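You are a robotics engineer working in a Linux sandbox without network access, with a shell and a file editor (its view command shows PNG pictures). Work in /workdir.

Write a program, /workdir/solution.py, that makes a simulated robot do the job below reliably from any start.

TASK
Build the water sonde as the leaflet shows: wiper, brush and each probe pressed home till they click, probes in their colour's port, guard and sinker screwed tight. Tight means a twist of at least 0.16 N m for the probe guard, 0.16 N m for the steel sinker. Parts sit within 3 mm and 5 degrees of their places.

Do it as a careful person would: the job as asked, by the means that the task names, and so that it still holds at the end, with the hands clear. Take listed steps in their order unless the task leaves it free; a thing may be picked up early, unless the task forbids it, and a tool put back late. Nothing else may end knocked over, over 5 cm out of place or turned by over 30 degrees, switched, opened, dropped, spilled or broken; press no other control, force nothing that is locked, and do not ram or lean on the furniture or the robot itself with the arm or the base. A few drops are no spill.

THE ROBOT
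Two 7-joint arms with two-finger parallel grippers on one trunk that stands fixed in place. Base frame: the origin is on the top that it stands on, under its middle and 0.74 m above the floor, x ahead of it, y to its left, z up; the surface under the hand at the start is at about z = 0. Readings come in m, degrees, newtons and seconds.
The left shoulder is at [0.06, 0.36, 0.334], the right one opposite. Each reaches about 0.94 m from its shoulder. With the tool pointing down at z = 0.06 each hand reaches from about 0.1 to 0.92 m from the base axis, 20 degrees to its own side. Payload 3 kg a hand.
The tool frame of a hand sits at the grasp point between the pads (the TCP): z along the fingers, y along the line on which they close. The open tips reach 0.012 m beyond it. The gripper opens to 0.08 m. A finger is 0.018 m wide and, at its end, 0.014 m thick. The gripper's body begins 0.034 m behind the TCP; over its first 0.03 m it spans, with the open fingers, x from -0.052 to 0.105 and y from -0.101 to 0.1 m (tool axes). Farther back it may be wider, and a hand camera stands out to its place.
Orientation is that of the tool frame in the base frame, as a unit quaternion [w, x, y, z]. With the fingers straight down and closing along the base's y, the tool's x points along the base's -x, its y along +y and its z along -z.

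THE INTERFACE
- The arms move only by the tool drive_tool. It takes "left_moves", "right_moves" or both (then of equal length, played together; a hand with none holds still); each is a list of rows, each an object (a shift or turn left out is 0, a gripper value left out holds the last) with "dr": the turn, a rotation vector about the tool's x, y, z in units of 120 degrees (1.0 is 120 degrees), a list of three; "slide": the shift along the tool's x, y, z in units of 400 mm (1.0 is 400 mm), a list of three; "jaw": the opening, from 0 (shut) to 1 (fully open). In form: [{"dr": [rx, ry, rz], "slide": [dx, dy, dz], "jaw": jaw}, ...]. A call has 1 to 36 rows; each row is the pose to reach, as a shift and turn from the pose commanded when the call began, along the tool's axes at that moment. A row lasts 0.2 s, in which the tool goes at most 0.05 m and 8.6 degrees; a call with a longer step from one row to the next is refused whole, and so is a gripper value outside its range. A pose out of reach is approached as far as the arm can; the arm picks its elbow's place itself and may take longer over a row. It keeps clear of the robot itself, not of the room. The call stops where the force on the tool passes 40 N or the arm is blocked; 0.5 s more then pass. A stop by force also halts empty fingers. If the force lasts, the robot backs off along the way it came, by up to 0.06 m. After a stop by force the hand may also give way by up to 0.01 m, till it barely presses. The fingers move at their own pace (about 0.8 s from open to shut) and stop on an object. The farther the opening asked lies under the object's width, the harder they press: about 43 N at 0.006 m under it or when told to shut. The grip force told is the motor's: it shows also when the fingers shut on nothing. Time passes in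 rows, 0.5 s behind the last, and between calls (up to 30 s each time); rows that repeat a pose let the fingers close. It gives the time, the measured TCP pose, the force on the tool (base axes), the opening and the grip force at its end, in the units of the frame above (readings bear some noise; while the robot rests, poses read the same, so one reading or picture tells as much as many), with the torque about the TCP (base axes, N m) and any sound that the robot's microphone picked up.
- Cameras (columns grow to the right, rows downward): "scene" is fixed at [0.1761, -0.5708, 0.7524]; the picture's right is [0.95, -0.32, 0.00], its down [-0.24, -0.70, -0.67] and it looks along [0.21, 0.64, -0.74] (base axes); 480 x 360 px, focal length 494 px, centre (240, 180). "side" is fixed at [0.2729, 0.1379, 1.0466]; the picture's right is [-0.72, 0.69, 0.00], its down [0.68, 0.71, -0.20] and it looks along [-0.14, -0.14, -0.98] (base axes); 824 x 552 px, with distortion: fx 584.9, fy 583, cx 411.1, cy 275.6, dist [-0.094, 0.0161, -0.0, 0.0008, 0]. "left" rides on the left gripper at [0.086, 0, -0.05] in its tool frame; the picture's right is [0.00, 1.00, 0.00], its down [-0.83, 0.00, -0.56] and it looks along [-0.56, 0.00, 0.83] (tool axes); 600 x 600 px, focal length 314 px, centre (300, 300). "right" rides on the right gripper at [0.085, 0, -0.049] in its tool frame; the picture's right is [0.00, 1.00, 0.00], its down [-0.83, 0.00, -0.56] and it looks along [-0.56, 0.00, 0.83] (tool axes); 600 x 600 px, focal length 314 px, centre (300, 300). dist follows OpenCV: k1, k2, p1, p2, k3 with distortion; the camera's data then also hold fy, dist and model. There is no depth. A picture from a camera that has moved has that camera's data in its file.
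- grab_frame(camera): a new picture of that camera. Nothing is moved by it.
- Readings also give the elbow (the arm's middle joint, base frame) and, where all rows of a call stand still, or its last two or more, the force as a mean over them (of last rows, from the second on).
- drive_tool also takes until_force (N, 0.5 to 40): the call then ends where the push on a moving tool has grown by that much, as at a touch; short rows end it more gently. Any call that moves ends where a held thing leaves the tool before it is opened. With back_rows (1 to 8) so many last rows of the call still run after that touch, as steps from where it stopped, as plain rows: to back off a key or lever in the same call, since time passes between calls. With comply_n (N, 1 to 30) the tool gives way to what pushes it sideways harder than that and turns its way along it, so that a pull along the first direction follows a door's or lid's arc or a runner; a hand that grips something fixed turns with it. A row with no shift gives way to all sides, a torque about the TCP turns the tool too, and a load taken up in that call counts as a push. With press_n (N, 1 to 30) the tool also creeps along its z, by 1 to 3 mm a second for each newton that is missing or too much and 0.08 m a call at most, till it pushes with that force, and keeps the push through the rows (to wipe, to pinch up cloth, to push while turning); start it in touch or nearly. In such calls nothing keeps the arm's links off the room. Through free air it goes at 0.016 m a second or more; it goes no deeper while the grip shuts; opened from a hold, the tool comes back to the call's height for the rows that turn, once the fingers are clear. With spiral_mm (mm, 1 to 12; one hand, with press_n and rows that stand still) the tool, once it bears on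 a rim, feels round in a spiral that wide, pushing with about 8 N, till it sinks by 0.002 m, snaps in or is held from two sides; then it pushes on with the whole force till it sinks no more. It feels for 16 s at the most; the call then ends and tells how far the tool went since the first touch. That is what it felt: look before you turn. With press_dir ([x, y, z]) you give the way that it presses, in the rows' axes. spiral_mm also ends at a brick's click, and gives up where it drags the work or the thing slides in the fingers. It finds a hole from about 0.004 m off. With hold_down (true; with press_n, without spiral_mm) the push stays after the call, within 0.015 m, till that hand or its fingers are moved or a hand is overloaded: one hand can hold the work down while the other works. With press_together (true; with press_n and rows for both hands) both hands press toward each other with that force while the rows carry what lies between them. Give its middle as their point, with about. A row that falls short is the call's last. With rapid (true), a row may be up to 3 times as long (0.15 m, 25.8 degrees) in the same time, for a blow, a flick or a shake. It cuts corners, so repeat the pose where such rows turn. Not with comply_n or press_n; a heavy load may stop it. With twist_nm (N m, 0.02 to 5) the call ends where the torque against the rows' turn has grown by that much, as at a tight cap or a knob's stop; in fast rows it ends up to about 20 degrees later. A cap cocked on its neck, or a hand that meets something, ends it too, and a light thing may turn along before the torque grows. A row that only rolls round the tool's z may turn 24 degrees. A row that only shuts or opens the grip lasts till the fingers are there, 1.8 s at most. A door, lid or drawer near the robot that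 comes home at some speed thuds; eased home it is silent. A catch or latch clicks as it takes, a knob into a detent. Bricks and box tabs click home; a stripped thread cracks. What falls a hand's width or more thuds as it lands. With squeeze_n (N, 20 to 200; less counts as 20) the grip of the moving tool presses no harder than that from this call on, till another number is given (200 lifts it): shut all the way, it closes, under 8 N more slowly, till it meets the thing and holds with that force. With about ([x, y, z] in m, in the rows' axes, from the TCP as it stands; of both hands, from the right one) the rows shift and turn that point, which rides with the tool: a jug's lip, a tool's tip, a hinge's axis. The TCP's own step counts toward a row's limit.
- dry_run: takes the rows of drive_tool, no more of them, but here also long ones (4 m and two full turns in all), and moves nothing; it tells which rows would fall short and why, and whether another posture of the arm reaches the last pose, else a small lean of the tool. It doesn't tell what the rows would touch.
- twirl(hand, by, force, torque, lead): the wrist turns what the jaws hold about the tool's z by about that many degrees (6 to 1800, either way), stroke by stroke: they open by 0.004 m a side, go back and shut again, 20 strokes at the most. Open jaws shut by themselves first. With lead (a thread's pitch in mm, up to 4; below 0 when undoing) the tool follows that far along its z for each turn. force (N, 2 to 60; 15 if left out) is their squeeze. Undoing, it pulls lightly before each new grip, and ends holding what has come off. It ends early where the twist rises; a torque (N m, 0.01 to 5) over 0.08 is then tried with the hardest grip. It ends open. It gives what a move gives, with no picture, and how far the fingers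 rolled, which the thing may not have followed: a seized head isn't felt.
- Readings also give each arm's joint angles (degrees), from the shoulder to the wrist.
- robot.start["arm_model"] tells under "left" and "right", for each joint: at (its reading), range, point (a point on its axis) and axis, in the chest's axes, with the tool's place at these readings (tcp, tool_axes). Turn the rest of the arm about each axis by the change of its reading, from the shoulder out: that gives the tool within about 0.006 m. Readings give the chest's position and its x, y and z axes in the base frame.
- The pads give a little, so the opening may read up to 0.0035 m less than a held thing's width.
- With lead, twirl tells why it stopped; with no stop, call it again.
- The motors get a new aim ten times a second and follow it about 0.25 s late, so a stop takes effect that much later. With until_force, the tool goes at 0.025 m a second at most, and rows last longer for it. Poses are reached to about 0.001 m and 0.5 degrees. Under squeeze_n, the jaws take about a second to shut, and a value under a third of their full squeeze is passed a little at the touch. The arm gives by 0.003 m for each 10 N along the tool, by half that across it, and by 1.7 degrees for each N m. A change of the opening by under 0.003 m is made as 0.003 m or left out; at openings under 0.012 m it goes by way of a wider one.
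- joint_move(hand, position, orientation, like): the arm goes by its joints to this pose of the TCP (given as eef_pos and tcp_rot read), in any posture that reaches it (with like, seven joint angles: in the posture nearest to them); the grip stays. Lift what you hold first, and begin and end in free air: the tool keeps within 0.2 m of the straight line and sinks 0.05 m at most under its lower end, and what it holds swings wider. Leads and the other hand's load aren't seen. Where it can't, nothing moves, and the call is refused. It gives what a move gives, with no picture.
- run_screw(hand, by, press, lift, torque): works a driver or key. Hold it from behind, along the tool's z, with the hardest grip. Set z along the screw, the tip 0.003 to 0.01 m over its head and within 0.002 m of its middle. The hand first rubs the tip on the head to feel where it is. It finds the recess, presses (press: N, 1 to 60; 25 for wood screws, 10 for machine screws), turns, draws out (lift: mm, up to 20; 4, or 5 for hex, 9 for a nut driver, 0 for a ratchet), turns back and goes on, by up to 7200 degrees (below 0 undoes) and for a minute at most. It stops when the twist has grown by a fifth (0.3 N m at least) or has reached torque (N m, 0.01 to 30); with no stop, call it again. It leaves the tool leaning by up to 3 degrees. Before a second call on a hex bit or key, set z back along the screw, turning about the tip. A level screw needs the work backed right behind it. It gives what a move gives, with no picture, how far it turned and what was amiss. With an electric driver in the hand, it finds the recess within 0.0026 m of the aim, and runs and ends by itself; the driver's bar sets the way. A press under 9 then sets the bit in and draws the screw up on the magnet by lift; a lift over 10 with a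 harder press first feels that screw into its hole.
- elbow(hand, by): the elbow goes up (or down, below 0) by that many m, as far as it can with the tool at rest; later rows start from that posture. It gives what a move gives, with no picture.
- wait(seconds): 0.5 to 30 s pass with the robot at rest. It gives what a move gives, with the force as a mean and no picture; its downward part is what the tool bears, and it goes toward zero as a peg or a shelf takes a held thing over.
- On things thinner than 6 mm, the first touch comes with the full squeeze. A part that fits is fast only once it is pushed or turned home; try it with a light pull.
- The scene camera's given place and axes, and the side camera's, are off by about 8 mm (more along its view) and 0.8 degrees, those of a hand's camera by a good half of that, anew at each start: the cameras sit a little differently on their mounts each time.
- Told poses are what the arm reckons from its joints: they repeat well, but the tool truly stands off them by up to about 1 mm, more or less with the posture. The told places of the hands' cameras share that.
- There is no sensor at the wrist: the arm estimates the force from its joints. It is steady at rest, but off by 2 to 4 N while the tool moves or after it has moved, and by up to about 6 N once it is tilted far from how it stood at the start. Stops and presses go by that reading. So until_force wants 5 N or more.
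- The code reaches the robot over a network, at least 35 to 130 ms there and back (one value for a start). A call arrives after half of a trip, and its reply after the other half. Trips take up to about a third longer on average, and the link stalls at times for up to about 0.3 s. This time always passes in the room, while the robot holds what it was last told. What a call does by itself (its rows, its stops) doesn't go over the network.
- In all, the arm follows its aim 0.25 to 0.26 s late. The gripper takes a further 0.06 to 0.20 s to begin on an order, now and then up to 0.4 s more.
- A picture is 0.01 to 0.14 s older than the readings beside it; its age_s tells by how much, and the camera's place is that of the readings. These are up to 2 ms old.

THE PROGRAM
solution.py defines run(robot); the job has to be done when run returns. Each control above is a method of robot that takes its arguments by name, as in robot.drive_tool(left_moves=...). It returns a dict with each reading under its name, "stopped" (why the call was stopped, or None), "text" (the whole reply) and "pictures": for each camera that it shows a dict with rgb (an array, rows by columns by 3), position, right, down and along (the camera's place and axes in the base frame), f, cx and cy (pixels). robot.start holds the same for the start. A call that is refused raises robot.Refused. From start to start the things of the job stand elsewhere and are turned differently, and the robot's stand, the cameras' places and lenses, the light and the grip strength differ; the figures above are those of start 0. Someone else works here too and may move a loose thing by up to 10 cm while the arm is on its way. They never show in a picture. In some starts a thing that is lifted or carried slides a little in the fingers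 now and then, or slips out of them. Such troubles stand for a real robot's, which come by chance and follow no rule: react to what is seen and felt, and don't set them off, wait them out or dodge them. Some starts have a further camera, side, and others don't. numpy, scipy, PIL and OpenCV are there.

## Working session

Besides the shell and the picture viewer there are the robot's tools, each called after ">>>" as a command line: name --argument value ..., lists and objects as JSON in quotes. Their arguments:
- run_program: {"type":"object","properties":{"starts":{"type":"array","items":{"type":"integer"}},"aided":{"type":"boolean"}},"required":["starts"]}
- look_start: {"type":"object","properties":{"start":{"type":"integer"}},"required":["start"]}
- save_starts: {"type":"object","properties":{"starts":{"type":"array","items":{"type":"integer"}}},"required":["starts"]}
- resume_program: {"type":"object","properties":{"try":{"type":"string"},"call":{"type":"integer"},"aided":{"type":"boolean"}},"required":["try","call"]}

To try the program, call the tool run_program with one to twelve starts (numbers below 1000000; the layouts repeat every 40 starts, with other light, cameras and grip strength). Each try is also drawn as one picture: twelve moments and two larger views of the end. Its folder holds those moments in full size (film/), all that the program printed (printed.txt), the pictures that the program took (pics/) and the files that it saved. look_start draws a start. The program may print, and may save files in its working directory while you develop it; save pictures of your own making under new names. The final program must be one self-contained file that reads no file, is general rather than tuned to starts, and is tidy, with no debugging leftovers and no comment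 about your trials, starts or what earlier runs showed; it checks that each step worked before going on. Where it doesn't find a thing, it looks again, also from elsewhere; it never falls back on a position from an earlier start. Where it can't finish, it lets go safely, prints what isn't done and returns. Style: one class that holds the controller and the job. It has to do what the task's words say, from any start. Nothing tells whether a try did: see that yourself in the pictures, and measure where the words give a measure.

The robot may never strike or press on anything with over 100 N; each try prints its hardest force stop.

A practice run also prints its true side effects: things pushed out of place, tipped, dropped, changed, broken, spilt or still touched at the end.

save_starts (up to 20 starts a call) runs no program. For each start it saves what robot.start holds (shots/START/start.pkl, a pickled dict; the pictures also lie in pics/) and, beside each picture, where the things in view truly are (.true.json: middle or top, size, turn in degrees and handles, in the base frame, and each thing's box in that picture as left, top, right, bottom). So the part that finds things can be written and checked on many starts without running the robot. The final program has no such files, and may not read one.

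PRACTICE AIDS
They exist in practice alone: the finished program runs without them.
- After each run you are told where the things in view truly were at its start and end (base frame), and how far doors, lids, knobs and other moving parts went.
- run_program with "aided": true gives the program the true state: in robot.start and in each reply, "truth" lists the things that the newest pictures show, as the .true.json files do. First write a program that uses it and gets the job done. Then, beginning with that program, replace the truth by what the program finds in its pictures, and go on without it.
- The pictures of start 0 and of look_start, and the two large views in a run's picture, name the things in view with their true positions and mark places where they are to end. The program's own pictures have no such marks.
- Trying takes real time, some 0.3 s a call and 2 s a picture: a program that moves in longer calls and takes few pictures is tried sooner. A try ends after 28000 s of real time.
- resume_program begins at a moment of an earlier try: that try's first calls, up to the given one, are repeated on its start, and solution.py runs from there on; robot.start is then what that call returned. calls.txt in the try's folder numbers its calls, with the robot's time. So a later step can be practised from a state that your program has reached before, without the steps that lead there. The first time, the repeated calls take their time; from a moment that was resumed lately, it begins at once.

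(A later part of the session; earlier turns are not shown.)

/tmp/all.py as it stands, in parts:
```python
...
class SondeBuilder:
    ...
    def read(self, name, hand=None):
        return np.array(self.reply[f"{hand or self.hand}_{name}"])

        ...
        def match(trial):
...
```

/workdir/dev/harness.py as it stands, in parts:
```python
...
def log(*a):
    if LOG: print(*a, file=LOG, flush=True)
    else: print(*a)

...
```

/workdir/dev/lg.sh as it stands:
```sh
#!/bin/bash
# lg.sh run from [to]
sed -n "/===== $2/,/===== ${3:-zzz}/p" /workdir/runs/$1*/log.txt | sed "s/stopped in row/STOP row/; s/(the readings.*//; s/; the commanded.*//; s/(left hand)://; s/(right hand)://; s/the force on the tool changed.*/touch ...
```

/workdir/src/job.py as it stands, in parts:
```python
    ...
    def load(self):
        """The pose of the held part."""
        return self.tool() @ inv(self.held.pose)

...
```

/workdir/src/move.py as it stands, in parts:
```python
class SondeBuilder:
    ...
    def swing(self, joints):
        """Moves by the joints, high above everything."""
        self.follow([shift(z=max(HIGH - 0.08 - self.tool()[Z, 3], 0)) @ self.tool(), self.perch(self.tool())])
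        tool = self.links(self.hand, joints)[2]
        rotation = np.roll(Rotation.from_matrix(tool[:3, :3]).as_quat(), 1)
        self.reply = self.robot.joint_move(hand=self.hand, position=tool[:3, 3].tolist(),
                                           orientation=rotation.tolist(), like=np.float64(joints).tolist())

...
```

```bash
cd /workdir && W=200 dev/lg.sh 060_start357 guard sinker | head -48; echo; echo ======; W=200 dev/lg.sh 060_start363 guard sinker | head -70
```

```text
===== guard after call 182
plan sinker 0 left tilt 0 w 0.042 skew 0 cost 2.9 11.0s
  #184 t340.4 r 8  p[0.3084 -0.1242 0.3297] F[-1 2 0] Tz0.11 g0.0801 q[5 -30 37 141 10 83 -26]
  #187 t342.7 r 6  p[0.2194 -0.0319 0.3301] F[-1 1 3] Tz0.30 g0.0801 q[10 -24 48 133 15 90 -11]
find guard [185, 188] r0.69 err[0.9 -0.4 -0.9] yaw 61.9 true 144.0 tilt 90
note guard [ 0.173  -0.1822  0.0421] err[0.9 -0.4 -0.9] yaw 61.9 true 144.0 tilt 90
find sinker [185, 188] r0.66 err[0.4 -0.8 0.0] yaw 0.0 true -80.0 tilt 0
note sinker [ 0.3224 -0.2178  0.    ] err[0.4 -0.8 0.0] yaw 0.0 true -80.0 tilt 0
plan guard 0 None 0.0s
plan guard 3 right tilt 67 w 0.0125 skew 0 cost 11.7 8.3s
  #189 t347.8 r 3  p[0.2199 -0.0320 0.4502] F[-2 3 1] Tz0.13 g0.0801 q[9 -27 43 118 13 107 -12]
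  #190 t350.5 r JM  p[0.2224 -0.1025 0.4504] F[-2 1 4] Tz0.24 g0.0801 q[74 -31 -12 128 -5 105 3]
  #192 t353.5 r 9  p[0.2072 -0.1186 0.2300] F[-2 3 3] Tz0.21 g0.0285 q[72 -25 -13 157 -6 70 2]
hover guard #193 r0.65 d [-0.6  0.4  0. ] err[0.4 -0.1 -0.9] yaw 61.7 true 144.0 tilt 90
  #194 t355.0 r 3  p[0.2066 -0.1181 0.1299] F[-0 1 3] Tz0.09 g0.0285 q[72 -9 -13 161 -4 50 1]
  #195 t356.6 r 5 {uf: 8} p[0.2066 -0.1179 0.1105] F[1 2 5] Tz0.11 g0.0285 q[72 -5 -13 162 -3 46 0]
  #196 t358.9 r 8 {uf: 8} p[0.2068 -0.1183 0.0798] F[1 2 3] Tz0.21 g0.0285 q[72 2 -12 161 -1 40 -2]
  #197 t360.1 r 1  p[0.2067 -0.1185 0.0796] F[0 3 3] Tz0.23 g0.0 q[72 2 -12 161 -1 40 -2]
RECOVER
  #198 t361.2 r 1  p[0.2067 -0.1185 0.0796] F[0 2 3] Tz0.22 g0.012 q[72 2 -12 161 -1 40 -2]
  #199 t362.4 r 3  p[0.2065 -0.1186 0.1792] F[-1 2 3] Tz0.13 g0.012 q[73 -18 -15 160 -6 60 2]
plan sinker 0 left tilt 0 w 0.042 skew 0 cost 2.9 13.6s
  #201 t370.7 r 8  p[0.3077 -0.1249 0.3307] F[-1 0 2] Tz-0.07 g0.0795 q[67 -26 -19 141 -11 83 -4]
  #204 t373.0 r 6  p[0.2204 -0.0310 0.3304] F[0 2 2] Tz0.08 g0.0795 q[73 -16 -10 133 0 87 6]
find guard [202, 205] r0.58 err[1.6 -0.3 -0.9] yaw -30.5 true 60.0 tilt 90
note guard [ 0.0652 -0.022   0.0421] err[1.6 -0.3 -0.9] yaw -30.5 true 60.0 tilt 90
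  #207 t381.6 r 22  p[0.1679 -0.0186 0.2030] F[-2 2 4] Tz0.11 g0.0795 q[97 -22 -27 161 -16 41 -129]
  #208 t382.9 r 3  p[0.1628 -0.0198 0.1993] F[-0 1 3] Tz0.10 g0.0795 q[98 -23 -28 162 -16 40 -135]
  #210 t385.4 r 7  p[0.2496 -0.0166 0.4501] F[-1 0 3] Tz0.01 g0.0795 q[95 -34 -27 130 -14 82 -144]
  #211 t388.7 r JM  p[0.2750 -0.0716 0.4496] F[0 -1 3] Tz0.13 g0.0795 q[11 -44 30 135 21 85 -108]
  #213 t390.9 r 7  p[0.2247 -0.1414 0.3157] F[-1 1 4] Tz-0.02 g0.0795 q[20 -60 30 163 27 75 -111]
  #216 t395.3 r 17  p[0.0193 -0.1419 0.3150] F[-1 0 2] Tz0.04 g0.0795 q[43 -91 43 166 44 101 13]
find guard [209, 214, 217] r0.22 err[10.4 -3.9 22.5] yaw 0.0 true 60.0 tilt 90
find guard [209, 214, 217] r0.58 err[0.7 0.5 -0.9] yaw -30.4 true 60.0 tilt 90
find guard [209, 214, 217] r0.28 err[2.6 -5.1 11.7] yaw -4.5 true 60.0 tilt 90
note guard [ 0.0643 -0.0213  0.0421] err[0.7 0.5 -0.9] yaw -30.4 true 60.0 tilt 90
plan guard 0 None 0.0s
plan guard 3 left tilt 45 w 0.0315 skew 0 cost 9.0 2.2s
  #218 t404.9 r 8  p[0.2511 -0.0062 0.4494] F[-1 2 3] Tz0.17 g0.0795 q[14 -38 37 129 21 84 1]
  #219 t408.3 r JM  p[0.4128 -0.6773 0.4678] F[-1 0 4] Tz0.04 g0.0795 q[32 -38 -56 115 -31 86 -2]
  #220 t409.2 l 1  p[0.4131 0.6771 0.4496] F[-2 -0 -1] Tz0.05 g0.0801 q[31 -37 -56 118 -30 84 -2]
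  #221 t413.0 l JM  p[0.1852 0.0016 0.4496] F[-0 -0 -0] Tz-0.03 g0.0801 q[27 2 40 101 8 129 51]
  #223 t416.2 l 10  p[0.1658 -0.0803 0.1927] F[-0 2 -2] Tz0.08 g0.048 q[38 31 37 106 -1 98 62]
hover guard #224 r0.55 d [-0. -1.  0.] err[1.1 0.2 -0.9] yaw -29.8 true 60.0 tilt 90
  #225 t417.6 l 3  p[0.1669 -0.0814 0.0915] F[1 0 -0] Tz0.01 g0.048 q[42 42 32 106 -5 89 62]
  #226 t419.3 l 5 {uf: 8} p[0.1670 -0.0809 0.0722] F[-0 -1 0] Tz-0.20 g0.048 q[42 44 32 105 -6 87 62]
  #227 t421.5 l 8 {uf: 8} p[0.1667 -0.0808 0.0426] F[-0 2 0] Tz0.03 g0.048 q[42 48 31 104 -8 84 63]
  #228 t422.7 l 1  p[0.1664 -0.0810 0.0425] F[-1 1 1] Tz-0.05 g0.0312 q[42 48 31 105 -8 84 63]

======
===== guard after call 175
plan sinker 0 right tilt -12 w 0.042 skew 0 cost 2.8 12.9s
  #177 t316.3 r 10  p[0.3730 -0.1791 0.3294] F[0 1 -1] Tz-0.15 g0.08 q[6 -29 22 144 8 73 -22]
  #180 t318.9 r 8  p[0.2452 -0.0519 0.3295] F[0 -0 0] Tz-0.03 g0.08 q[17 -34 36 144 20 76 -5]
find guard [178, 181] r0.64 err[0.2 2.0 -0.9] yaw -11.3 true 71.0 tilt 90
note guard [ 0.246  -0.1022  0.0421] err[0.2 2.0 -0.9] yaw -11.3 true 71.0 tilt 90
find sinker [178, 181] r0.51 err[-1.0 0.9 0.0] yaw 0.0 true -75.0 tilt 0
note sinker [ 0.417  -0.2551  0.    ] err[-1.0 0.9 0.0] yaw 0.0 true -75.0 tilt 0
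plan guard 0 None 0.0s
plan guard 4 right tilt 45 w 0.0315 skew 0 cost 4.8 3.2s
  #183 t325.4 r 13  p[0.3620 -0.1248 0.1921] F[1 1 0] Tz0.27 g0.0481 q[1 7 25 134 24 78 25]
hover guard #184 r0.61 d [-0.6 -1.4  0. ] err[-0.3 0.8 -0.9] yaw -11.1 true 71.0 tilt 90
  #185 t326.9 r 3  p[0.3622 -0.1262 0.0922] F[0 0 1] Tz0.21 g0.0481 q[3 21 23 135 20 64 23]
  #186 t328.7 r 6 {uf: 8} p[0.3607 -0.1266 0.0725] F[2 1 1] Tz0.39 g0.0481 q[4 24 22 135 20 62 23]
  #187 t330.9 r 8 {uf: 8} p[0.3614 -0.1261 0.0417] F[1 1 1] Tz0.35 g0.0481 q[3 29 23 134 18 58 24]
  #188 t332.4 r 1  p[0.3613 -0.1261 0.0417] F[1 1 1] Tz0.36 g0.0 q[3 29 23 134 18 58 24]
RECOVER
  #189 t333.4 r 1  p[0.3613 -0.1261 0.0416] F[1 1 1] Tz0.36 g0.012 q[3 29 23 134 18 58 24]
  #190 t334.6 r 3  p[0.3607 -0.1264 0.1429] F[0 0 -2] Tz-0.05 g0.012 q[1 13 25 136 22 71 24]
plan sinker 0 right tilt -12 w 0.042 skew 0 cost 2.8 13.6s
  #192 t343.5 r 12  p[0.3723 -0.1814 0.3294] F[2 -1 -2] Tz-0.06 g0.0796 q[7 -29 22 145 8 72 -22]
  #195 t346.1 r 8  p[0.2471 -0.0516 0.3301] F[1 -1 -1] Tz-0.10 g0.0796 q[18 -34 36 144 20 76 -4]
find guard [193, 196] r0.62 err[0.7 2.5 -0.9] yaw 1.9 true 92.0 tilt 90
note guard [ 0.1783 -0.1156  0.0421] err[0.7 2.5 -0.9] yaw 1.9 true 92.0 tilt 90
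  #198 t354.9 r 22  p[0.2879 -0.0751 0.2163] F[-0 -0 0] Tz0.16 g0.0796 q[43 -21 9 159 5 43 -151]
  #199 t356.5 r 5  p[0.2854 -0.0784 0.1994] F[-0 1 -1] Tz0.11 g0.0796 q[46 -20 6 162 3 38 -170]
  #202 t362.0 r 22  p[0.2446 -0.0660 0.2183] F[3 -0 1] Tz-0.01 g0.0796 q[24 -31 38 162 27 45 -27]
  #203 t366.4 r 19  p[0.2168 -0.0662 0.2002] F[1 0 -0] Tz0.01 g0.0796 q[7 -46 63 163 51 55 85]
  #205 t368.6 r 6  p[0.2516 -0.0431 0.4495] F[0 -0 -2] Tz-0.09 g0.0796 q[2 -49 40 132 29 89 90]
  #206 t372.1 r JM  p[0.4130 -0.6776 0.4670] F[1 1 -1] Tz-0.14 g0.0796 q[32 -38 -56 116 -31 86 -2]
  #207 t372.9 l 1  p[0.4135 0.6773 0.4495] F[1 -2 3] Tz0.16 g0.08 q[31 -37 -57 118 -31 84 -2]
  #208 t377.9 l JM  p[0.2495 -0.0848 0.4505] F[2 0 -1] Tz-0.01 g0.08 q[52 -15 13 117 3 77 -176]
  #210 t380.6 l 10  p[0.2722 -0.1606 0.1991] F[0 -1 1] Tz0.12 g0.08 q[52 13 16 124 -5 44 -168]
find guard [200, 204, 211] r0.16 err[10.5 3.4 22.5] yaw 0.0 true 92.0 tilt 90
find guard [200, 204, 211] r0.61 err[0.3 0.1 -0.9] yaw 2.0 true 92.0 tilt 90
find guard [200, 204, 211] r0.26 err[5.9 3.9 6.5] yaw -27.3 true 92.0 tilt 90
note guard [ 0.1778 -0.1179  0.0421] err[0.3 0.3 -0.9] yaw 1.9 true 92.0 tilt 90
find sinker [193, 196] r0.51 err[-0.6 1.0 0.0] yaw 0.0 true -75.0 tilt 0
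note sinker [ 0.4174 -0.255   0.    ] err[-0.6 1.0 0.0] yaw 0.0 true -75.0 tilt 0
plan guard 0 None 0.0s
plan guard 4 right tilt 45 w 0.0315 skew 0 cost 8.9 2.2s
  #212 t390.5 l 7  p[0.2500 -0.0841 0.4497] F[-1 0 -1] Tz-0.06 g0.08 q[49 -15 16 117 4 78 -176]
  #213 t395.4 l JM  p[0.4135 0.6774 0.4676] F[-2 -1 -0] Tz0.07 g0.08 q[32 -37 -56 115 -31 86 -2]
  #214 t396.3 r 1  p[0.4134 -0.6772 0.4496] F[0 -0 2] Tz0.00 g0.0796 q[32 -38 -57 118 -31 84 -1]
  #215 t398.9 r JM  p[0.2955 -0.1137 0.4500] F[1 0 -1] Tz0.24 g0.0796 q[15 -22 6 129 39 111 7]
  #217 t402.1 r 10  p[0.2954 -0.1144 0.1920] F[-0 1 -1] Tz0.13 g0.0477 q[16 -1 10 146 39 77 -13]
hover guard #218 r0.51 d [-1.   0.6  0. ] err[-0.7 0.8 -0.9] yaw 1.8 true 92.0 tilt 90
  #219 t403.5 r 3  p[0.2953 -0.1134 0.0917] F[0 -0 1] Tz0.28 g0.0477 q[17 15 11 145 42 64 -20]
  #220 t405.3 r 5 {uf: 8} p[0.2953 -0.1137 0.0777] F[2 0 0] Tz0.27 g0.0475 q[17 18 11 145 42 62 -21] STOP row 5  touch
RECOVER
  #221 t406.5 r 3  p[0.2938 -0.1128 0.1785] F[1 1 -1] Tz0.24 g0.0477 q[16 0 11 147 40 74 -14]
plan sinker 0 right tilt -12 w 0.042 skew 0 cost 2.8 4.9s
  #223 t414.6 r 11  p[0.3306 -0.1488 0.3291] F[-1 1 -2] Tz-0.11 g0.0796 q[20 -29 18 144 4 77 -20]
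  #226 t417.1 r 7  p[0.2198 -0.0421 0.3301] F[0 -1 -1] Tz-0.02 g0.0796 q[29 -26 30 139 13 82 -3]
find guard [224, 227] r0.63 err[-0.1 1.6 -0.9] yaw 2.6 true 93.0 tilt 90
note guard [ 0.1765 -0.1195  0.0421] err[-0.1 1.6 -0.9] yaw 2.6 true 93.0 tilt 90
  #229 t425.4 r 22  p[0.2824 -0.0770 0.2085] F[-1 0 -0] Tz0.02 g0.0796 q[50 -20 2 160 1 41 -155]
  #230 t426.8 r 4  p[0.2837 -0.0823 0.1997] F[1 0 -1] Tz0.12 g0.0796 q[52 -20 -1 162 -0 38 -168]
  #233 t432.2 r 22  p[0.2429 -0.0686 0.2193] F[-0 -0 -1] Tz-0.03 g0.0796 q[30 -30 31 163 23 44 -24]
  #234 t436.7 r 19  p[0.2144 -0.0687 0.1994] F[2 0 2] Tz0.02 g0.0796 q[11 -42 58 164 46 52 88]
  #236 t438.7 r 6  p[0.2501 -0.0418 0.4499] F[0 -1 -1] Tz-0.05 g0.0796 q[6 -46 38 132 26 88 92]
  #237 t442.2 r JM  p[0.4126 -0.6782 0.4679] F[0 0 -2] Tz0.01 g0.0796 q[32 -37 -56 115 -31 87 -2]
  #238 t443.0 l 1  p[0.4137 0.6773 0.4501] F[-1 -1 2] Tz0.12 g0.08 q[32 -38 -57 118 -31 84 -2]
  #239 t447.8 l JM  p[0.2498 -0.0858 0.4499] F[2 -0 2] Tz-0.03 g0.08 q[70 -14 -2 117 -1 77 -172]
  #241 t450.6 l 10  p[0.2698 -0.1646 0.1995] F[-1 -2 3] Tz0.03 g0.08 q[68 13 1 123 -0 44 -172]
find guard [231, 235, 242] r0.16 err[9.5 15.9 22.5] yaw 0.0 true 93.0 tilt 90
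find guard [231, 235, 242] r0.62 err[0.3 0.3 -0.9] yaw 2.4 true 93.0 tilt 90
find guard [231, 235, 242] r0.23 err[6.8 2.4 11.7] yaw -10.9 true 93.0 tilt 90
note guard [ 0.1769 -0.1205  0.0421] err[0.3 0.3 -0.9] yaw 2.4 true 93.0 tilt 90
find sinker [224, 227] r0.48 err[-1.7 0.0 0.0] yaw 0.0 true -75.0 tilt 0
```

```bash
cd /workdir && ls runs/060_start360/film | head -20; cat > /tmp/a.py <<'E'
import cv2, glob, numpy as np
fs = sorted(glob.glob('/workdir/runs/060_start360/film/*'))
ims = [cv2.imread(f) for f in fs]
print([(f.split('/')[-1], i.shape) for f, i in zip(fs, ims)])
sel = [ims[k][0:150, 280:480] for k in (1, 5, 6, 7, 8, 9, 10, 11)]
sel = [cv2.resize(s, None, fx=1.6, fy=1.6) for s in sel]
cv2.imwrite('/tmp/m.png', np.vstack([np.hstack(sel[:4]), np.hstack(sel[4:])]))
E
/tmp/py /tmp/a.py; W=190 dev/lg.sh 060_start359 sinker | grep -v "^find\|JM" | head -100
```

```text
00_0s.png
01_40s.png
02_95s.png
03_136s.png
04_199s.png
05_322s.png
06_453s.png
07_694s.png
08_816s.png
09_960s.png
10_1183s.png
11_1324s.png
[('00_0s.png', (400, 640, 3)), ('01_40s.png', (400, 640, 3)), ('02_95s.png', (400, 640, 3)), ('03_136s.png', (400, 640, 3)), ('04_199s.png', (400, 640, 3)), ('05_322s.png', (400, 640, 3)), ('06_453s.png', (400, 640, 3)), ('07_694s.png', (400, 640, 3)), ('08_816s.png', (400, 640, 3)), ('09_960s.png', (400, 640, 3)), ('10_1183s.png', (400, 640, 3)), ('11_1324s.png', (400, 640, 3))]
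===== sinker after call 403
  #404 t678.4 l 5  p[0.2892 -0.0003 0.4507] F[0 -0 -1] Tz-0.14 g0.0473 q[29 -27 23 126 10 79 48]
  #406 t682.3 r 1  p[0.4131 -0.6775 0.4496] F[-1 -4 -0] Tz-0.04 g0.0794 q[31 -38 -57 118 -31 84 -2]
  #409 t686.4 r 6  p[0.3937 -0.4327 0.3302] F[0 -2 -1] Tz0.08 g0.0794 q[-5 -29 -5 145 -6 76 -10]
  #412 t688.8 r 8  p[0.3855 -0.2525 0.3304] F[-0 -2 0] Tz-0.05 g0.0794 q[6 -28 9 145 7 77 8]
note sinker [ 0.37  -0.344  0.   ] err[-1.0 1.0 0.0] yaw 0.0 true 135.0 tilt 0
plan sinker 0 right tilt -12 w 0.042 skew 0 cost 3.2 4.6s
  #415 t696.9 r 10  p[0.3699 -0.3437 0.0656] F[-2 -2 -0] Tz-0.16 g0.0583 q[-2 4 5 164 -15 23 -13]
hover sinker #416 r-0.01 d [-1.  -0.1  0. ] err[-34.0 93.9 0.0] yaw 0.0 true 134.0 tilt 0
RECOVER
  #417 t698.2 r 3  p[0.3701 -0.3444 0.1654] F[1 -2 -0] Tz-0.31 g0.0583 q[0 -18 5 164 -5 44 -21]
  #419 t700.9 r 8  p[0.3946 -0.4321 0.3304] F[1 -1 -1] Tz-0.09 g0.08 q[-9 -28 -1 145 -4 76 -12]
  #422 t703.3 r 8  p[0.3854 -0.2534 0.3298] F[-2 -0 -2] Tz0.13 g0.08 q[2 -29 13 145 9 77 7]
note sinker [ 0.402  -0.4374  0.    ] err[-1.0 0.6 0.0] yaw 0.0 true 134.0 tilt 0
plan sinker 0 right tilt 12 w 0.042 skew 0 cost 2.7 3.0s
  #425 t712.2 r 22  p[0.4093 -0.4288 0.0754] F[0 -2 2] Tz-0.08 g0.058 q[2 7 -12 156 6 30 -174]
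  #426 t713.4 r 3  p[0.4018 -0.4372 0.0667] F[2 -2 0] Tz-0.19 g0.058 q[1 8 -12 156 5 28 -181]
hover sinker #427 r0.45 d [ 0.7 -1.2  0. ] err[-0.4 -0.6 0.0] yaw 0.0 true 134.0 tilt 0
  #428 t715.3 r 6 {uf: 8} p[0.4024 -0.4387 0.0456] F[0 -3 0] Tz-0.15 g0.058 q[-1 13 -11 156 8 24 -184]
  #429 t717.5 r 8 {uf: 8} p[0.4037 -0.4388 0.0162] F[-2 -2 -1] Tz0.01 g0.058 q[-3 19 -8 154 11 20 -186]
  #430 t718.6 r 1  p[0.4031 -0.4389 0.0161] F[-2 -2 0] Tz-0.15 g0.0412 q[-3 19 -8 154 11 20 -186]
  #431 t719.6 r 2  p[0.4025 -0.4382 0.0662] F[-1 -2 -4] Tz-0.20 g0.0412 q[-1 8 -11 156 5 27 -182]
  #433 t724.3 r 20  p[0.3258 -0.0284 0.2658] F[1 -0 -0] Tz-0.13 g0.0 q[29 -13 19 142 16 58 -136] heard: thud STOP row 17  the held thing left the tool
RECOVER
note sinker [ 0.3254 -0.0283  0.2497] err[-85.7 12.7 249.7] yaw 7.8 true 147.0 tilt 0
  #434 t725.7 r 1  p[0.3259 -0.0286 0.2656] F[1 -1 -0] Tz-0.17 g0.0498 q[29 -13 19 142 16 58 -136]
  #435 t726.8 r 3  p[0.3255 -0.0289 0.3659] F[2 -1 -0] Tz-0.14 g0.0498 q[29 -20 16 133 16 74 -134]
  #437 t731.9 r 20  p[0.3966 -0.0837 0.3297] F[-2 -1 0] Tz-0.04 g0.0796 q[9 -15 29 132 5 72 -17]
  #440 t734.3 r 8  p[0.2540 0.0277 0.3292] F[-0 -3 -1] Tz-0.17 g0.0796 q[17 -19 42 132 14 73 0]
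note sinker [ 0.4103 -0.0412  0.    ] err[-0.7 -0.2 0.0] yaw 0.0 true 147.0 tilt 0
  #443 t744.6 r 22  p[0.4043 -0.0402 0.0780] F[-1 1 -1] Tz-0.05 g0.0796 q[20 18 21 142 -17 22 -105]
  #446 t750.1 r 22  p[0.4156 -0.0388 0.1974] F[-2 -3 -1] Tz-0.19 g0.0796 q[14 0 28 140 -0 39 15]
  #447 t751.7 r 5  p[0.4157 -0.0395 0.0775] F[-1 -2 -0] Tz-0.08 g0.0796 q[18 19 21 140 -18 23 34]
  #450 t756.6 r 19  p[0.4127 -0.0463 0.0773] F[-0 -2 0] Tz-0.06 g0.0796 q[18 18 21 142 -17 22 114]
note sinker [ 0.4108 -0.0416  0.    ] err[-0.2 -0.6 0.0] yaw 0.0 true 147.0 tilt 0
plan sinker 0 right tilt 0 w 0.042 skew 0 cost 2.9 2.7s
  #453 t768.3 r 22  p[0.4072 -0.0457 0.2034] F[0 -2 -2] Tz-0.14 g0.0578 q[16 -2 26 141 1 42 -28]
  #454 t771.7 r 14  p[0.4112 -0.0412 0.0663] F[-3 -2 -2] Tz-0.13 g0.0578 q[21 20 18 141 -17 21 -81]
hover sinker #455 r0.41 d [ 0.3 -0.4  0. ] err[0.1 -1.1 0.0] yaw 0.0 true 147.0 tilt 0
  #456 t773.6 r 6 {uf: 8} p[0.4112 -0.0417 0.0462] F[-1 -3 1] Tz-0.11 g0.0578 q[23 23 16 140 -19 18 -79]
  #457 t775.2 r 8 {uf: 8} p[0.4121 -0.0407 0.0340] F[-1 -3 2] Tz-0.19 g0.0578 q[24 25 14 140 -21 16 -78] the right forearm leant on something, up to 39 N hardest press of base, trunk or arm 
RECOVER
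  #458 t776.4 r 3  p[0.4123 -0.0407 0.1342] F[-1 -2 -2] Tz-0.22 g0.0578 q[16 9 25 143 -8 29 -88] the right forearm leant on something, up to 7 N hardest press of base, trunk or arm so far: 3
  #460 t780.7 r 16  p[0.4716 -0.1087 0.3293] F[-0 -2 -1] Tz-0.07 g0.0796 q[13 -6 18 123 0 72 -11] hardest press of base, trunk or arm so far: 38 N
  #463 t783.1 r 8  p[0.3507 0.0244 0.3297] F[1 -3 -1] Tz-0.30 g0.0796 q[22 -6 29 123 5 72 7] hardest press of base, trunk or arm so far: 38 N
note sinker [ 0.4103 -0.0412  0.    ] err[-0.7 -0.2 0.0] yaw 0.0 true 147.0 tilt 0
  #466 t793.2 r 22  p[0.4042 -0.0404 0.0785] F[-0 -3 1] Tz-0.03 g0.0796 q[21 17 20 142 -16 22 -106] hardest press of base, trunk or arm so far: 38 N
  #469 t798.7 r 22  p[0.4155 -0.0394 0.1972] F[0 -2 -2] Tz-0.02 g0.0796 q[16 0 26 140 -0 39 15] hardest press of base, trunk or arm so far: 38 N
  #470 t800.3 r 5  p[0.4166 -0.0391 0.0773] F[0 -2 -1] Tz-0.12 g0.0796 q[19 19 20 140 -17 23 34] hardest press of base, trunk or arm so far: 38 N
  #473 t805.2 r 19  p[0.4123 -0.0462 0.0771] F[-1 -4 -0] Tz0.02 g0.0796 q[19 18 20 142 -17 22 114] hardest press of base, trunk or arm so far: 38 N
note sinker [ 0.4108 -0.0417  0.    ] err[-0.2 -0.7 0.0] yaw 0.0 true 147.0 tilt 0
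plan sinker 0 right tilt 0 w 0.042 skew 0 cost 3.9 3.8s
  #476 t817.2 r 19  p[0.4117 -0.0417 0.0666] F[0 -1 -1] Tz-0.01 g0.0578 q[21 20 19 141 -18 21 40] hardest press of base, trunk or arm so far: 38 N
hover sinker #477 r0.34 d [-0.  -0.1  0. ] err[-0.2 -0.9 0.0] yaw 0.0 true 147.0 tilt 0
  #478 t819.1 r 6 {uf: 8} p[0.4111 -0.0417 0.0464] F[-1 -1 -0] Tz-0.08 g0.0578 q[22 23 16 140 -20 18 42] hardest press of base, trunk or arm so far: 38 N
  #479 t820.8 r 8 {uf: 8} p[0.4124 -0.0401 0.0340] F[-2 -3 0] Tz-0.11 g0.0578 q[24 25 14 140 -22 17 43] the right forearm leant on something, up to 37 N hardest press of base, trunk or arm s
RECOVER
  #480 t821.9 r 3  p[0.4125 -0.0401 0.1338] F[-2 -3 -1] Tz-0.28 g0.0578 q[17 9 25 142 -8 29 33] the right forearm leant on something, up to 7 N hardest press of base, trunk or arm so far: 38
  #482 t824.3 r 8  p[0.4715 -0.1086 0.3294] F[0 -0 -1] Tz-0.10 g0.0796 q[11 -6 21 123 0 72 -11] hardest press of base, trunk or arm so far: 38 N
  #485 t826.6 r 8  p[0.3505 0.0250 0.3308] F[-2 -2 -1] Tz-0.02 g0.0796 q[20 -6 31 123 5 72 7] hardest press of base, trunk or arm so far: 38 N
note sinker [ 0.4101 -0.0414  0.    ] err[-0.9 -0.4 0.0] yaw 0.0 true 147.0 tilt 0
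  #488 t837.2 r 22  p[0.4048 -0.0387 0.0773] F[0 -2 2] Tz0.03 g0.0796 q[19 18 21 142 -17 22 -105] hardest press of base, trunk or arm so far: 38 N
  #491 t842.8 r 22  p[0.4151 -0.0394 0.1973] F[0 1 0] Tz-0.12 g0.0796 q[14 0 28 141 -0 39 15] hardest press of base, trunk or arm so far: 38 N
  #492 t844.4 r 5  p[0.4159 -0.0385 0.0780] F[-1 -2 -1] Tz-0.01 g0.0796 q[18 19 22 140 -18 23 35] hardest press of base, trunk or arm so far: 38 N
  #495 t849.3 r 19  p[0.4130 -0.0468 0.0769] F[0 -4 -1] Tz-0.04 g0.0796 q[17 18 22 142 -18 22 114] hardest press of base, trunk or arm so far: 38 N
note sinker [ 0.4108 -0.0417  0.    ] err[-0.2 -0.7 0.0] yaw 0.0 true 147.0 tilt 0
plan sinker 0 right tilt 0 w 0.042 skew 0 cost 4.2 3.5s
  #498 t862.0 r 22  p[0.4078 -0.0464 0.2035] F[0 -2 -0] Tz-0.10 g0.0578 q[16 -2 26 141 0 42 -34] hardest press of base, trunk or arm so far: 38 N
  #499 t866.9 r 22  p[0.4108 -0.0410 0.1009] F[-0 -3 1] Tz-0.24 g0.0578 q[20 14 20 142 -11 25 -160] hardest press of base, trunk or arm so far: 38 N
  #500 t867.7 r 1  p[0.4109 -0.0417 0.0660] F[-0 -2 -1] Tz-0.06 g0.0578 q[22 20 17 141 -17 20 -156] hardest press of base, trunk or arm so far: 38 N
hover sinker #501 r0.38 d [0.1 0.2 0. ] err[-0.1 -0.5 0.0] yaw 0.0 true 147.0 tilt 0
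  #502 t869.6 r 6 {uf: 8} p[0.4108 -0.0413 0.0461] F[-1 -2 -1] Tz0.02 g0.0578 q[23 23 16 140 -19 18 -154] hardest press of base, trunk or arm so far: 38 N
  #503 t871.2 r 8 {uf: 8} p[0.4129 -0.0403 0.0349] F[-2 -1 0] Tz-0.12 g0.0578 q[25 25 14 140 -21 16 -153] the right forearm leant on something, up to 55 N hardest press of base, trunk or arm
RECOVER
  #504 t872.4 r 3  p[0.4123 -0.0409 0.1341] F[-2 -2 -1] Tz-0.15 g0.0578 q[16 9 25 142 -8 29 -163] the right forearm leant on something, up to 10 N hardest press of base, trunk or arm so far:
  #506 t877.6 r 22  p[0.4723 -0.1012 0.3111] F[-1 -2 -1] Tz-0.13 g0.0796 q[15 -4 17 125 -1 68 -24] hardest press of base, trunk or arm so far: 53 N
  #507 t879.0 r 4  p[0.4715 -0.1076 0.3300] F[-2 -4 -1] Tz-0.14 g0.0796 q[14 -6 17 123 0 72 -11] hardest press of base, trunk or arm so far: 53 N
  #510 t881.4 r 8  p[0.3508 0.0253 0.3295] F[-1 -2 -1] Tz-0.15 g0.0796 q[24 -6 28 123 4 72 8] hardest press of base, trunk or arm so far: 53 N
note sinker [ 0.4103 -0.0412  0.    ] err[-0.7 -0.2 0.0] yaw 0.0 true 147.0 tilt 0
  #513 t891.6 r 22  p[0.4040 -0.0388 0.0766] F[-0 -1 -1] Tz-0.07 g0.0796 q[22 18 19 142 -14 22 -107] hardest press of base, trunk or arm so far: 53 N
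  #516 t897.2 r 22  p[0.4148 -0.0384 0.1969] F[-1 -2 -3] Tz0.01 g0.0796 q[16 0 26 141 -0 39 15] hardest press of base, trunk or arm so far: 53 N
  #517 t898.7 r 5  p[0.4151 -0.0387 0.0775] F[0 -3 -0] Tz-0.02 g0.0796 q[20 19 20 141 -17 23 34] hardest press of base, trunk or arm so far: 53 N
  #520 t903.6 r 19  p[0.4139 -0.0463 0.0778] F[-2 -0 1] Tz-0.10 g0.0796 q[22 18 17 142 -13 22 111] hardest press of base, trunk or arm so far: 53 N
note sinker [ 0.4108 -0.0417  0.    ] err[-0.2 -0.7 0.0] yaw 0.0 true 147.0 tilt 0
plan sinker 0 left tilt -25 w 0.042 skew 0 cost 5.6 5.3s
  #522 t915.0 r 9  p[0.4126 -0.0472 0.4505] F[0 -2 -2] Tz-0.26 g0.0796 q[18 -17 20 119 6 78 96] hardest press of base, trunk or arm so far: 53 N
  #524 t918.8 l 1  p[0.4131 0.6769 0.4493] F[-1 -0 0] Tz0.18 g0.0473 q[31 -37 -56 118 -31 84 -2] hardest press of base, trunk or arm so far: 53 N
  #527 t925.0 l 12  p[0.4130 -0.0423 0.0675] F[-1 -2 -1] Tz0.01 g0.0583 q[32 30 12 119 21 47 42] hardest press of base, trunk or arm so far: 53 N
hover sinker #528 r0.46 d [-0.4  0.5  0. ] err[-0.5 -0.2 0.0] yaw 0.0 true 147.0 tilt 0
  #529 t926.9 l 6 {uf: 8} p[0.4101 -0.0407 0.0457] F[-1 -3 -1] Tz0.06 g0.0583 q[32 33 12 119 21 44 41] hardest press of base, trunk or arm so far: 53 N
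  #530 t929.1 l 8 {uf: 8} p[0.4105 -0.0408 0.0162] F[-0 -2 -0] Tz0.04 g0.0583 q[32 37 12 118 21 42 40] hardest press of base, trunk or arm so far: 53 N
  #531 t930.7 l 1  p[0.4106 -0.0408 0.0163] F[-1 -2 0] Tz0.03 g0.0414 q[32 37 12 118 21 42 40] hardest press of base, trunk or arm so far: 53 N
  #532 t931.7 l 2  p[0.4098 -0.0413 0.0663] F[0 -2 -3] Tz-0.18 g0.0414 q[32 30 12 120 21 46 42] hardest press of base, trunk or arm so far: 53 N
  #534 t935.5 l 11  p[0.2905 0.0007 0.2677] F[-1 -2 -3] Tz0.00 g0.0414 q[32 -12 16 141 31 62 54] hardest press of base, trunk or arm so far: 53 N
held sinker #535 r0.40 d [0.  0.1 0.1] err[0.3 -0.3 -0.5] yaw 8.9 true 155.0 tilt 0
  #536 t937.2 l 5 {uf: 7} p[0.2898 0.0002 0.2513] F[-1 -2 -2] Tz-0.02 g0.0414 q[32 -10 16 142 31 60 53] hardest press of base, trunk or arm so far: 53 N
  #537 t939.1 l 7 {uf: 7} p[0.2901 -0.0000 0.2344] F[1 -2 -3] Tz0.13 g0.0414 q[32 -8 17 143 32 57 52] hardest press of base, trunk or arm so far: 53 N STOP row 7  touch
  #538 t940.2 l 3 {press_n: 2} p[0.2901 -0.0000 0.2344] F[0 -1 0] Tz0.12 g0.0414 q[32 -8 17 143 32 57 52] hardest press of base, trunk or arm so far: 53 N
  #539 t941.3 l 2 {uf: 8} p[0.2901 -0.0000 0.2344] F[2 -2 -3] Tz0.15 g0.0414 q[32 -8 17 143 32 57 52] hardest press of base, trunk or arm so far: 53 N STOP row 2  touch
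  #540 t942.6 l 4 {press_n: 2} p[0.2901 -0.0000 0.2344] F[0 -1 0] Tz0.14 g0.0414 q[32 -8 17 143 32 57 52] hardest press of base, trunk or arm so far: 53 N
```

View /tmp/m.png

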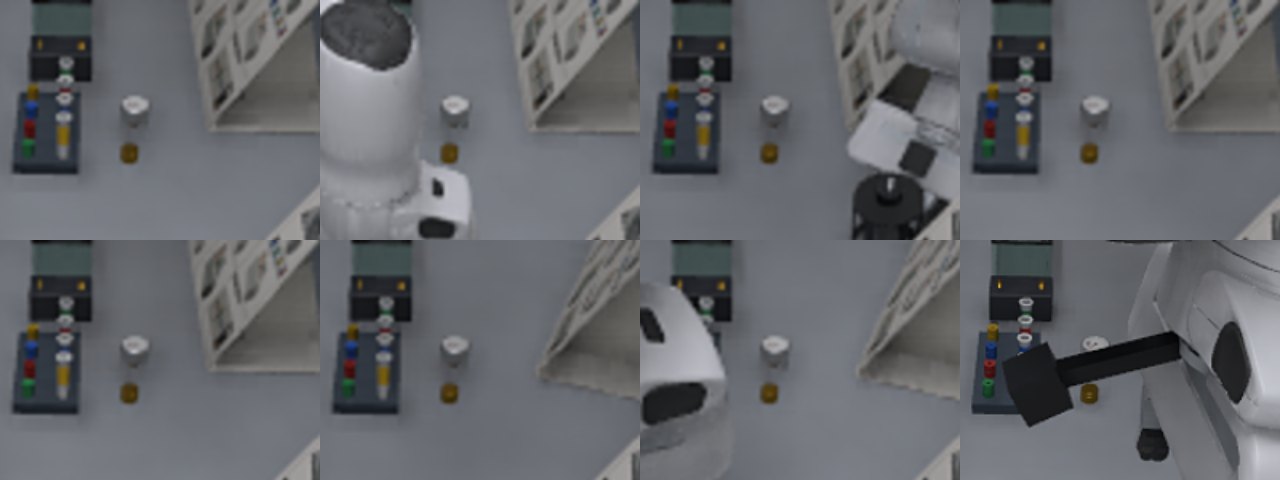

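```bash
cd /workdir && grep -l "leant" runs/*/log.txt runs/*/calls.txt runs/*/printed.txt 2>/dev/null; for f in $(grep -l leant runs/0[3-6]*/log.txt); do echo $f $(grep -c "leant on" $f) $(grep -o "the [a-z]* [a-z ]* leant on [a-z ]*, up to [0-9]* N" $f | head -3 | tr '\n' ';'); done; head -5 runs/056_start340/calls.txt; ls runs/056_start340; ls runs/0[3-6]*/log.txt | wc -l; awk '/t8[1-9][0-9]\.|t9[0-6][0-9]\./ || /^note guard/' runs/060_start360/log.txt | awk '/t8[1-9][0-9]\./{p=1} /t97[0-9]\./{p=0} p' | cut -c1-170 | grep -v "JM" | awk '{ if ($1=="note" || $0 ~ /0\.[12][0-9]*\] F/) print }' | head -50
```

```text
runs/032_start110/log.txt
runs/034_start122/log.txt
runs/038_start211/log.txt
runs/060_start359/log.txt
runs/032_start110/log.txt 2 the left forearm leant on something, up to 28 N;the left forearm leant on something, up to 85 N;
runs/034_start122/log.txt 1 the left forearm leant on something, up to 45 N;
runs/038_start211/log.txt 3 the right wrist leant on something, up to 11 N;the right wrist leant on something, up to 5 N;the right wrist leant on something, up to 4 N;
runs/060_start359/log.txt 6 the right forearm leant on something, up to 39 N;the right forearm leant on something, up to 7 N;the right forearm leant on something, up to 37 N;
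1 1.2 s drive_tool
2 3.7 s joint_move
3 3.9 s dry_run
4 6.7 s drive_tool
5 6.8 s grab_frame
calls.txt
film
film.png
pics
printed.txt
solution.py
112
note guard [0.2945 0.653  0.0421] err[-719.9 265.5 739.1] yaw 91.2 true 88.0 tilt 90
  #485 t825.9 l 13  p[0.3221 0.6705 0.2003] F[-0 -0 1] Tz0.07 g0.08 q[-43 -12 -7 154 -2 38 72]
  #488 t831.2 l 22  p[0.2394 0.7354 0.1995] F[0 -0 0] Tz-0.06 g0.08 q[-33 -12 -33 152 -10 38 -77]
  #491 t835.4 l 17  p[0.3208 0.7686 0.1992] F[-1 -0 2] Tz0.01 g0.08 q[-21 1 -36 139 1 40 -178]
note guard [0.2341 0.6966 0.0421] err[-713.4 242.4 739.1] yaw -1.1 true 88.0 tilt 90
  #534 t905.2 l 15  p[0.3426 0.6596 0.1991] F[0 2 -0] Tz-0.11 g0.08 q[-18 -12 -30 152 -9 38 100]
  #537 t910.5 l 22  p[0.2709 0.7213 0.2013] F[2 0 0] Tz0.01 g0.08 q[-0 -19 -62 150 -26 42 -52]
  #538 t912.2 l 6  p[0.2555 0.7307 0.1992] F[-0 -2 1] Tz0.14 g0.08 q[3 -22 -68 150 -31 43 -79]
  #544 t920.9 l 9  p[0.3269 0.7466 0.1998] F[-0 -1 1] Tz0.21 g0.08 q[-66 -2 10 142 0 39 -176]
note guard [0.3263 1.0199 0.0421] err[-686.8 632.4 739.1] yaw 90.1 true 88.0 tilt 90
  #554 t941.1 l 12  p[0.3178 1.0298 0.1999] F[0 3 0] Tz0.03 g0.08 q[-77 38 10 83 -7 59 15]
  #557 t944.7 l 14  p[0.2697 1.0832 0.1994] F[2 1 -1] Tz-0.07 g0.08 q[-88 48 22 70 -18 66 -66]
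  #560 t950.1 l 22  p[0.3728 1.0697 0.1972] F[0 1 -0] Tz-0.10 g0.08 q[-65 52 -1 58 1 70 86]
  #561 t951.3 l 3  p[0.3792 1.0672 0.1994] F[-0 1 0] Tz-0.02 g0.08 q[-64 52 -3 59 2 69 93]
note guard [ 0.4919 -0.1898  0.107 ] err[-481.7 -643.8 751.7] yaw -1.5 true 88.0 tilt 90
note guard [0.2858 0.4007 0.107 ] err[-749.4 -19.7 751.7] yaw 124.2 true 88.0 tilt 90
note guard [0.2698 0.4148 0.0421] err[-743.4 27.3 739.1] yaw 90.3 true 88.0 tilt 90
note guard [0.3059 0.6834 0.0259] err[-716.6 192.1 775.2] yaw -103.9 true 88.0 tilt 90
note guard [0.2945 0.7325 0.0421] err[-717.7 345.0 739.1] yaw 89.3 true 88.0 tilt 90
note guard [0.2931 0.6529 0.0421] err[-720.2 265.4 739.1] yaw 90.2 true 88.0 tilt 90
```

```bash
cd /workdir && cat > dev/slips.py <<'E'
import glob, re, numpy as np
rows = []
for f in sorted(glob.glob('/workdir/runs/0[3-6]*/log.txt')):
    L = open(f).read().split('\n'); sonde = None; last_pick = None
    for i, l in enumerate(L):
        m = re.search(r'^calib .* sonde \[\s*(\S+)\s+(\S+)\s*\]', l)
        if m: sonde = np.array([float(m[1]), float(m[2])])
        if 'the held thing left the tool' in l:
            n = next((x for x in L[i:i+4] if x.startswith('note')), None)
            if not n: continue
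            m = re.match(r'note (.*?) \[(.*?)\] err', n)
            if not m: continue
            name, p = m[1], np.array(m[2].split(), float)
            nxt = next((x for x in L[i+4:i+60] if x.startswith('note ' + name) and 'err' in x), None)
            q = None
            if nxt:
                m2 = re.match(r'note (.*?) \[(.*?)\] err\[(.*?)\].*tilt (\d+)', nxt); q = np.array(m2[2].split(), float); e = np.array(m2[3].split(), float) / 1e3; q = q - e; tilt = m2[4]
            rows.append((name.split()[-1], f.split('/')[-2], p, q, sonde, tilt if nxt else None))
for name in ('guard', 'sinker', 'brush', 'wiper', 'probe'):
    print(name)
    for r in sorted([r for r in rows if r[0] == name], key=lambda r: r[2][2]):
        _, run, p, q, s, t = r
        if q is None: print('  ', run, p.round(2), 'none'); continue
        print('  ', run[:3], run[9:], 'from', p.round(2), 'to', q.round(2), 'went %.2f' % np.linalg.norm((q - p)[:2]), 'tilt', t) if name in ('guard', 'sinker') else None
    if name not in ('guard', 'sinker'): print('   ', [(round(r[2][2], 2), round(float(np.linalg.norm((r[3] - r[2])[:2])), 2)) for r in sorted([r for r in rows if r[0] == name and r[3] is not None], key=lambda r: r[2][2])])
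E
/tmp/py /workdir/dev/slips.py | sed 's/np.float64//g'
```

```text
guard
   038 211 from [ 0.35 -0.18  0.05] to [ 0.34 -0.19  0.  ] went 0.01 tilt 0
   048 271 from [ 0.25 -0.14  0.05] to [ 0.24 -0.14  0.  ] went 0.01 tilt 0
   044 219 from [ 0.35 -0.18  0.05] to [ 0.55 -0.48  0.04] went 0.36 tilt 90
   032 111 from [0.41 0.1  0.05] to [0.4 0.1 0. ] went 0.01 tilt 0
   060 359 from [ 0.37 -0.2   0.05] to [ 0.37 -0.2   0.  ] went 0.00 tilt 0
   054 325 from [ 0.19 -0.18  0.05] to [ 0.33 -0.29  0.04] went 0.17 tilt 90
   060 356 from [ 0.39 -0.26  0.05] to [ 0.39 -0.27  0.  ] went 0.01 tilt 0
   053 276 from [ 0.32 -0.26  0.07] to [ 0.3  -0.28  0.04] went 0.02 tilt 90
   048 265 from [ 0.17 -0.06  0.1 ] to [ 0.14 -0.06  0.04] went 0.03 tilt 90
   060 360 from [0.36 0.16 0.18] to [0.36 0.07 0.04] went 0.09 tilt 90
   032 111 from [0.41 0.1  0.19] to [ 0.36 -0.03  0.04] went 0.14 tilt 90
   060 360 from [0.53 0.26 0.19] to [ 0.97  0.45 -0.64] went 0.48 tilt 90
   048 270 from [ 0.36 -0.05  0.2 ] to [0.34 0.14 0.04] went 0.19 tilt 90
   034 122 from [0.36 0.07 0.21] to [0.42 0.18 0.04] went 0.12 tilt 90
   053 278 from [ 0.23 -0.02  0.21] to [ 0.21 -0.03  0.  ] went 0.03 tilt 0
   054 325 from [ 0.55 -0.23  0.21] to [ 0.54 -0.24  0.  ] went 0.01 tilt 0
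sinker
   054 323 from [ 0.42 -0.26  0.05] to [ 0.42 -0.26  0.  ] went 0.00 tilt 0
   054 320 from [ 0.21 -0.02  0.05] to [0.2  0.01 0.  ] went 0.03 tilt 0
   054 323 from [ 0.42 -0.26  0.05] to [ 0.42 -0.25  0.02] went 0.01 tilt 90
   060 358 from [ 0.32 -0.05  0.05] to [ 0.32 -0.05  0.  ] went 0.00 tilt 0
   044 237 from [ 0.32 -0.22  0.05] to [ 0.32 -0.22  0.  ] went 0.00 tilt 0
   053 295 from [ 0.44 -0.19  0.05] to [ 0.44 -0.2   0.  ] went 0.00 tilt 0
   054 321 from [ 0.19 -0.09  0.05] to [ 0.19 -0.08  0.  ] went 0.01 tilt 0
   054 323 from [ 0.19 -0.18  0.05] to [ 0.19 -0.18  0.  ] went 0.00 tilt 0
   054 321 from [ 0.2  -0.08  0.19] to [ 0.17 -0.05  0.  ] went 0.04 tilt 0
   054 321 from [ 0.25 -0.13  0.22] to [ 0.19 -0.09  0.  ] went 0.08 tilt 0
   060 358 from [ 0.3  -0.03  0.25] to [ 0.32 -0.05  0.  ] went 0.03 tilt 0
   060 359 from [ 0.33 -0.03  0.25] to [ 0.41 -0.04  0.  ] went 0.09 tilt 0
brush
    [((0.19), 0.09), ((0.19), 0.03), ((0.19), 0.01), ((0.21), 0.01), ((0.25), 0.2)]
wiper
    []
probe
    [((0.06), 0.0), ((0.06), 0.0), ((0.06), 0.04), ((0.06), 0.01), ((0.06), 0.0), ((0.06), 0.19), ((0.06), 0.0), ((0.06), 0.0), ((0.06), 0.11), ((0.06), 0.01), ((0.06), 0.0), ((0.06), 0.0), ((0.06), 0.0), ((0.06), 0.0), ((0.06), 0.0), ((0.07), 0.12), ((0.13), 0.03), ((0.16), 0.13), ((0.16), 0.12), ((0.18), 0.21), ((0.18), 0.12), ((0.22), 0.11)]
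```

```bash
cd /workdir && cat dev/pm.py; ls runs/060_start360/pics | head -12; /tmp/py /workdir/dev/pm.py 060_start360 3 420 1 2 3 9 10 11 2>&1 | tail -3
```

```text
# pm.py run cols size n n n : montage of a try's own pictures, turned upright
import sys,glob,cv2,numpy as np,json
sys.path.insert(0,'/workdir'); from mont import mont
run,cols,size=sys.argv[1],int(sys.argv[2]),int(sys.argv[3]); ims=[]
for n in sys.argv[4:]:
    f=glob.glob(f'/workdir/runs/{run}*/pics/{int(n):03d}_*.png')[0]; im=cv2.imread(f)[::-1,::-1,::-1].copy(); j=json.load(open(f[:-3]+'json'))
    im=cv2.resize(im,(size,size),interpolation=cv2.INTER_AREA); cv2.putText(im,f"{n} {np.round(j['position'],2)}",(3,14),0,0.45,(255,255,0),1); ims.append(im)
mont(ims,cols,'/tmp/m.png')
000_left.json
000_left.png
000_right.json
000_right.png
000_scene.json
000_scene.png
000_side.json
000_side.png
006_left.json
006_left.png
009_left.json
009_left.png
    f=glob.glob(f'/workdir/runs/{run}*/pics/{int(n):03d}_*.png')[0]; im=cv2.imread(f)[::-1,::-1,::-1].copy(); j=json.load(open(f[:-3]+'json'))
      ~~~~~~~~~~~~~~~~~~~~~~~~~~~~~~~~~~~~~~~~~~~~~~~~~~~~~~~~~~^^^
IndexError: list index out of range
```

```bash
cd /workdir && ls runs/060_start360/pics/*.png | sed 's/.*\///' | head -16 | tr '\n' ' '; ls runs/060_start362/pics/*.png | sed 's/.*\///' | head -20 | tr '\n' ' '; cat > /tmp/a.py <<'E'
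import cv2, glob, numpy as np, json
fs = sorted(glob.glob('/workdir/runs/060_start362/pics/*.png'))
sel = [f for f in fs if not f.split('/')[-1].startswith('000')]
rs = [f for f in sel if 'right' in f][:3]; ls = [f for f in sel if 'left' in f][:2]
ims = []
for f in ls + rs[::-1]:
    im = cv2.resize(cv2.imread(f)[::-1, ::-1].copy(), (420, 420)); j = json.load(open(f[:-3] + 'json'))
    cv2.putText(im, f"{f.split('/')[-1]} {np.round(j['position'],2)}", (3, 14), 0, 0.45, (0, 255, 255), 1); ims.append(im)
ims.append(cv2.resize(cv2.imread(fs[3]), (420, 420)))
cv2.imwrite('/tmp/m.png', np.vstack([np.hstack(ims[:3]), np.hstack(ims[3:6])]))
E
/tmp/py /tmp/a.py
```

```text
000_left.png 000_right.png 000_scene.png 000_side.png 006_left.png 009_left.png 013_left.png 016_left.png 020_left.png 026_left.png 029_left.png 038_right.png 042_right.png 045_right.png 049_right.png 055_right.png 000_left.png 000_right.png 000_scene.png 000_side.png 006_left.png 009_left.png 013_left.png 016_left.png 020_left.png 023_left.png 027_left.png 035_right.png 039_right.png 042_right.png 046_right.png 050_right.png 056_right.png 059_right.png 063_right.png 070_right.png 
```

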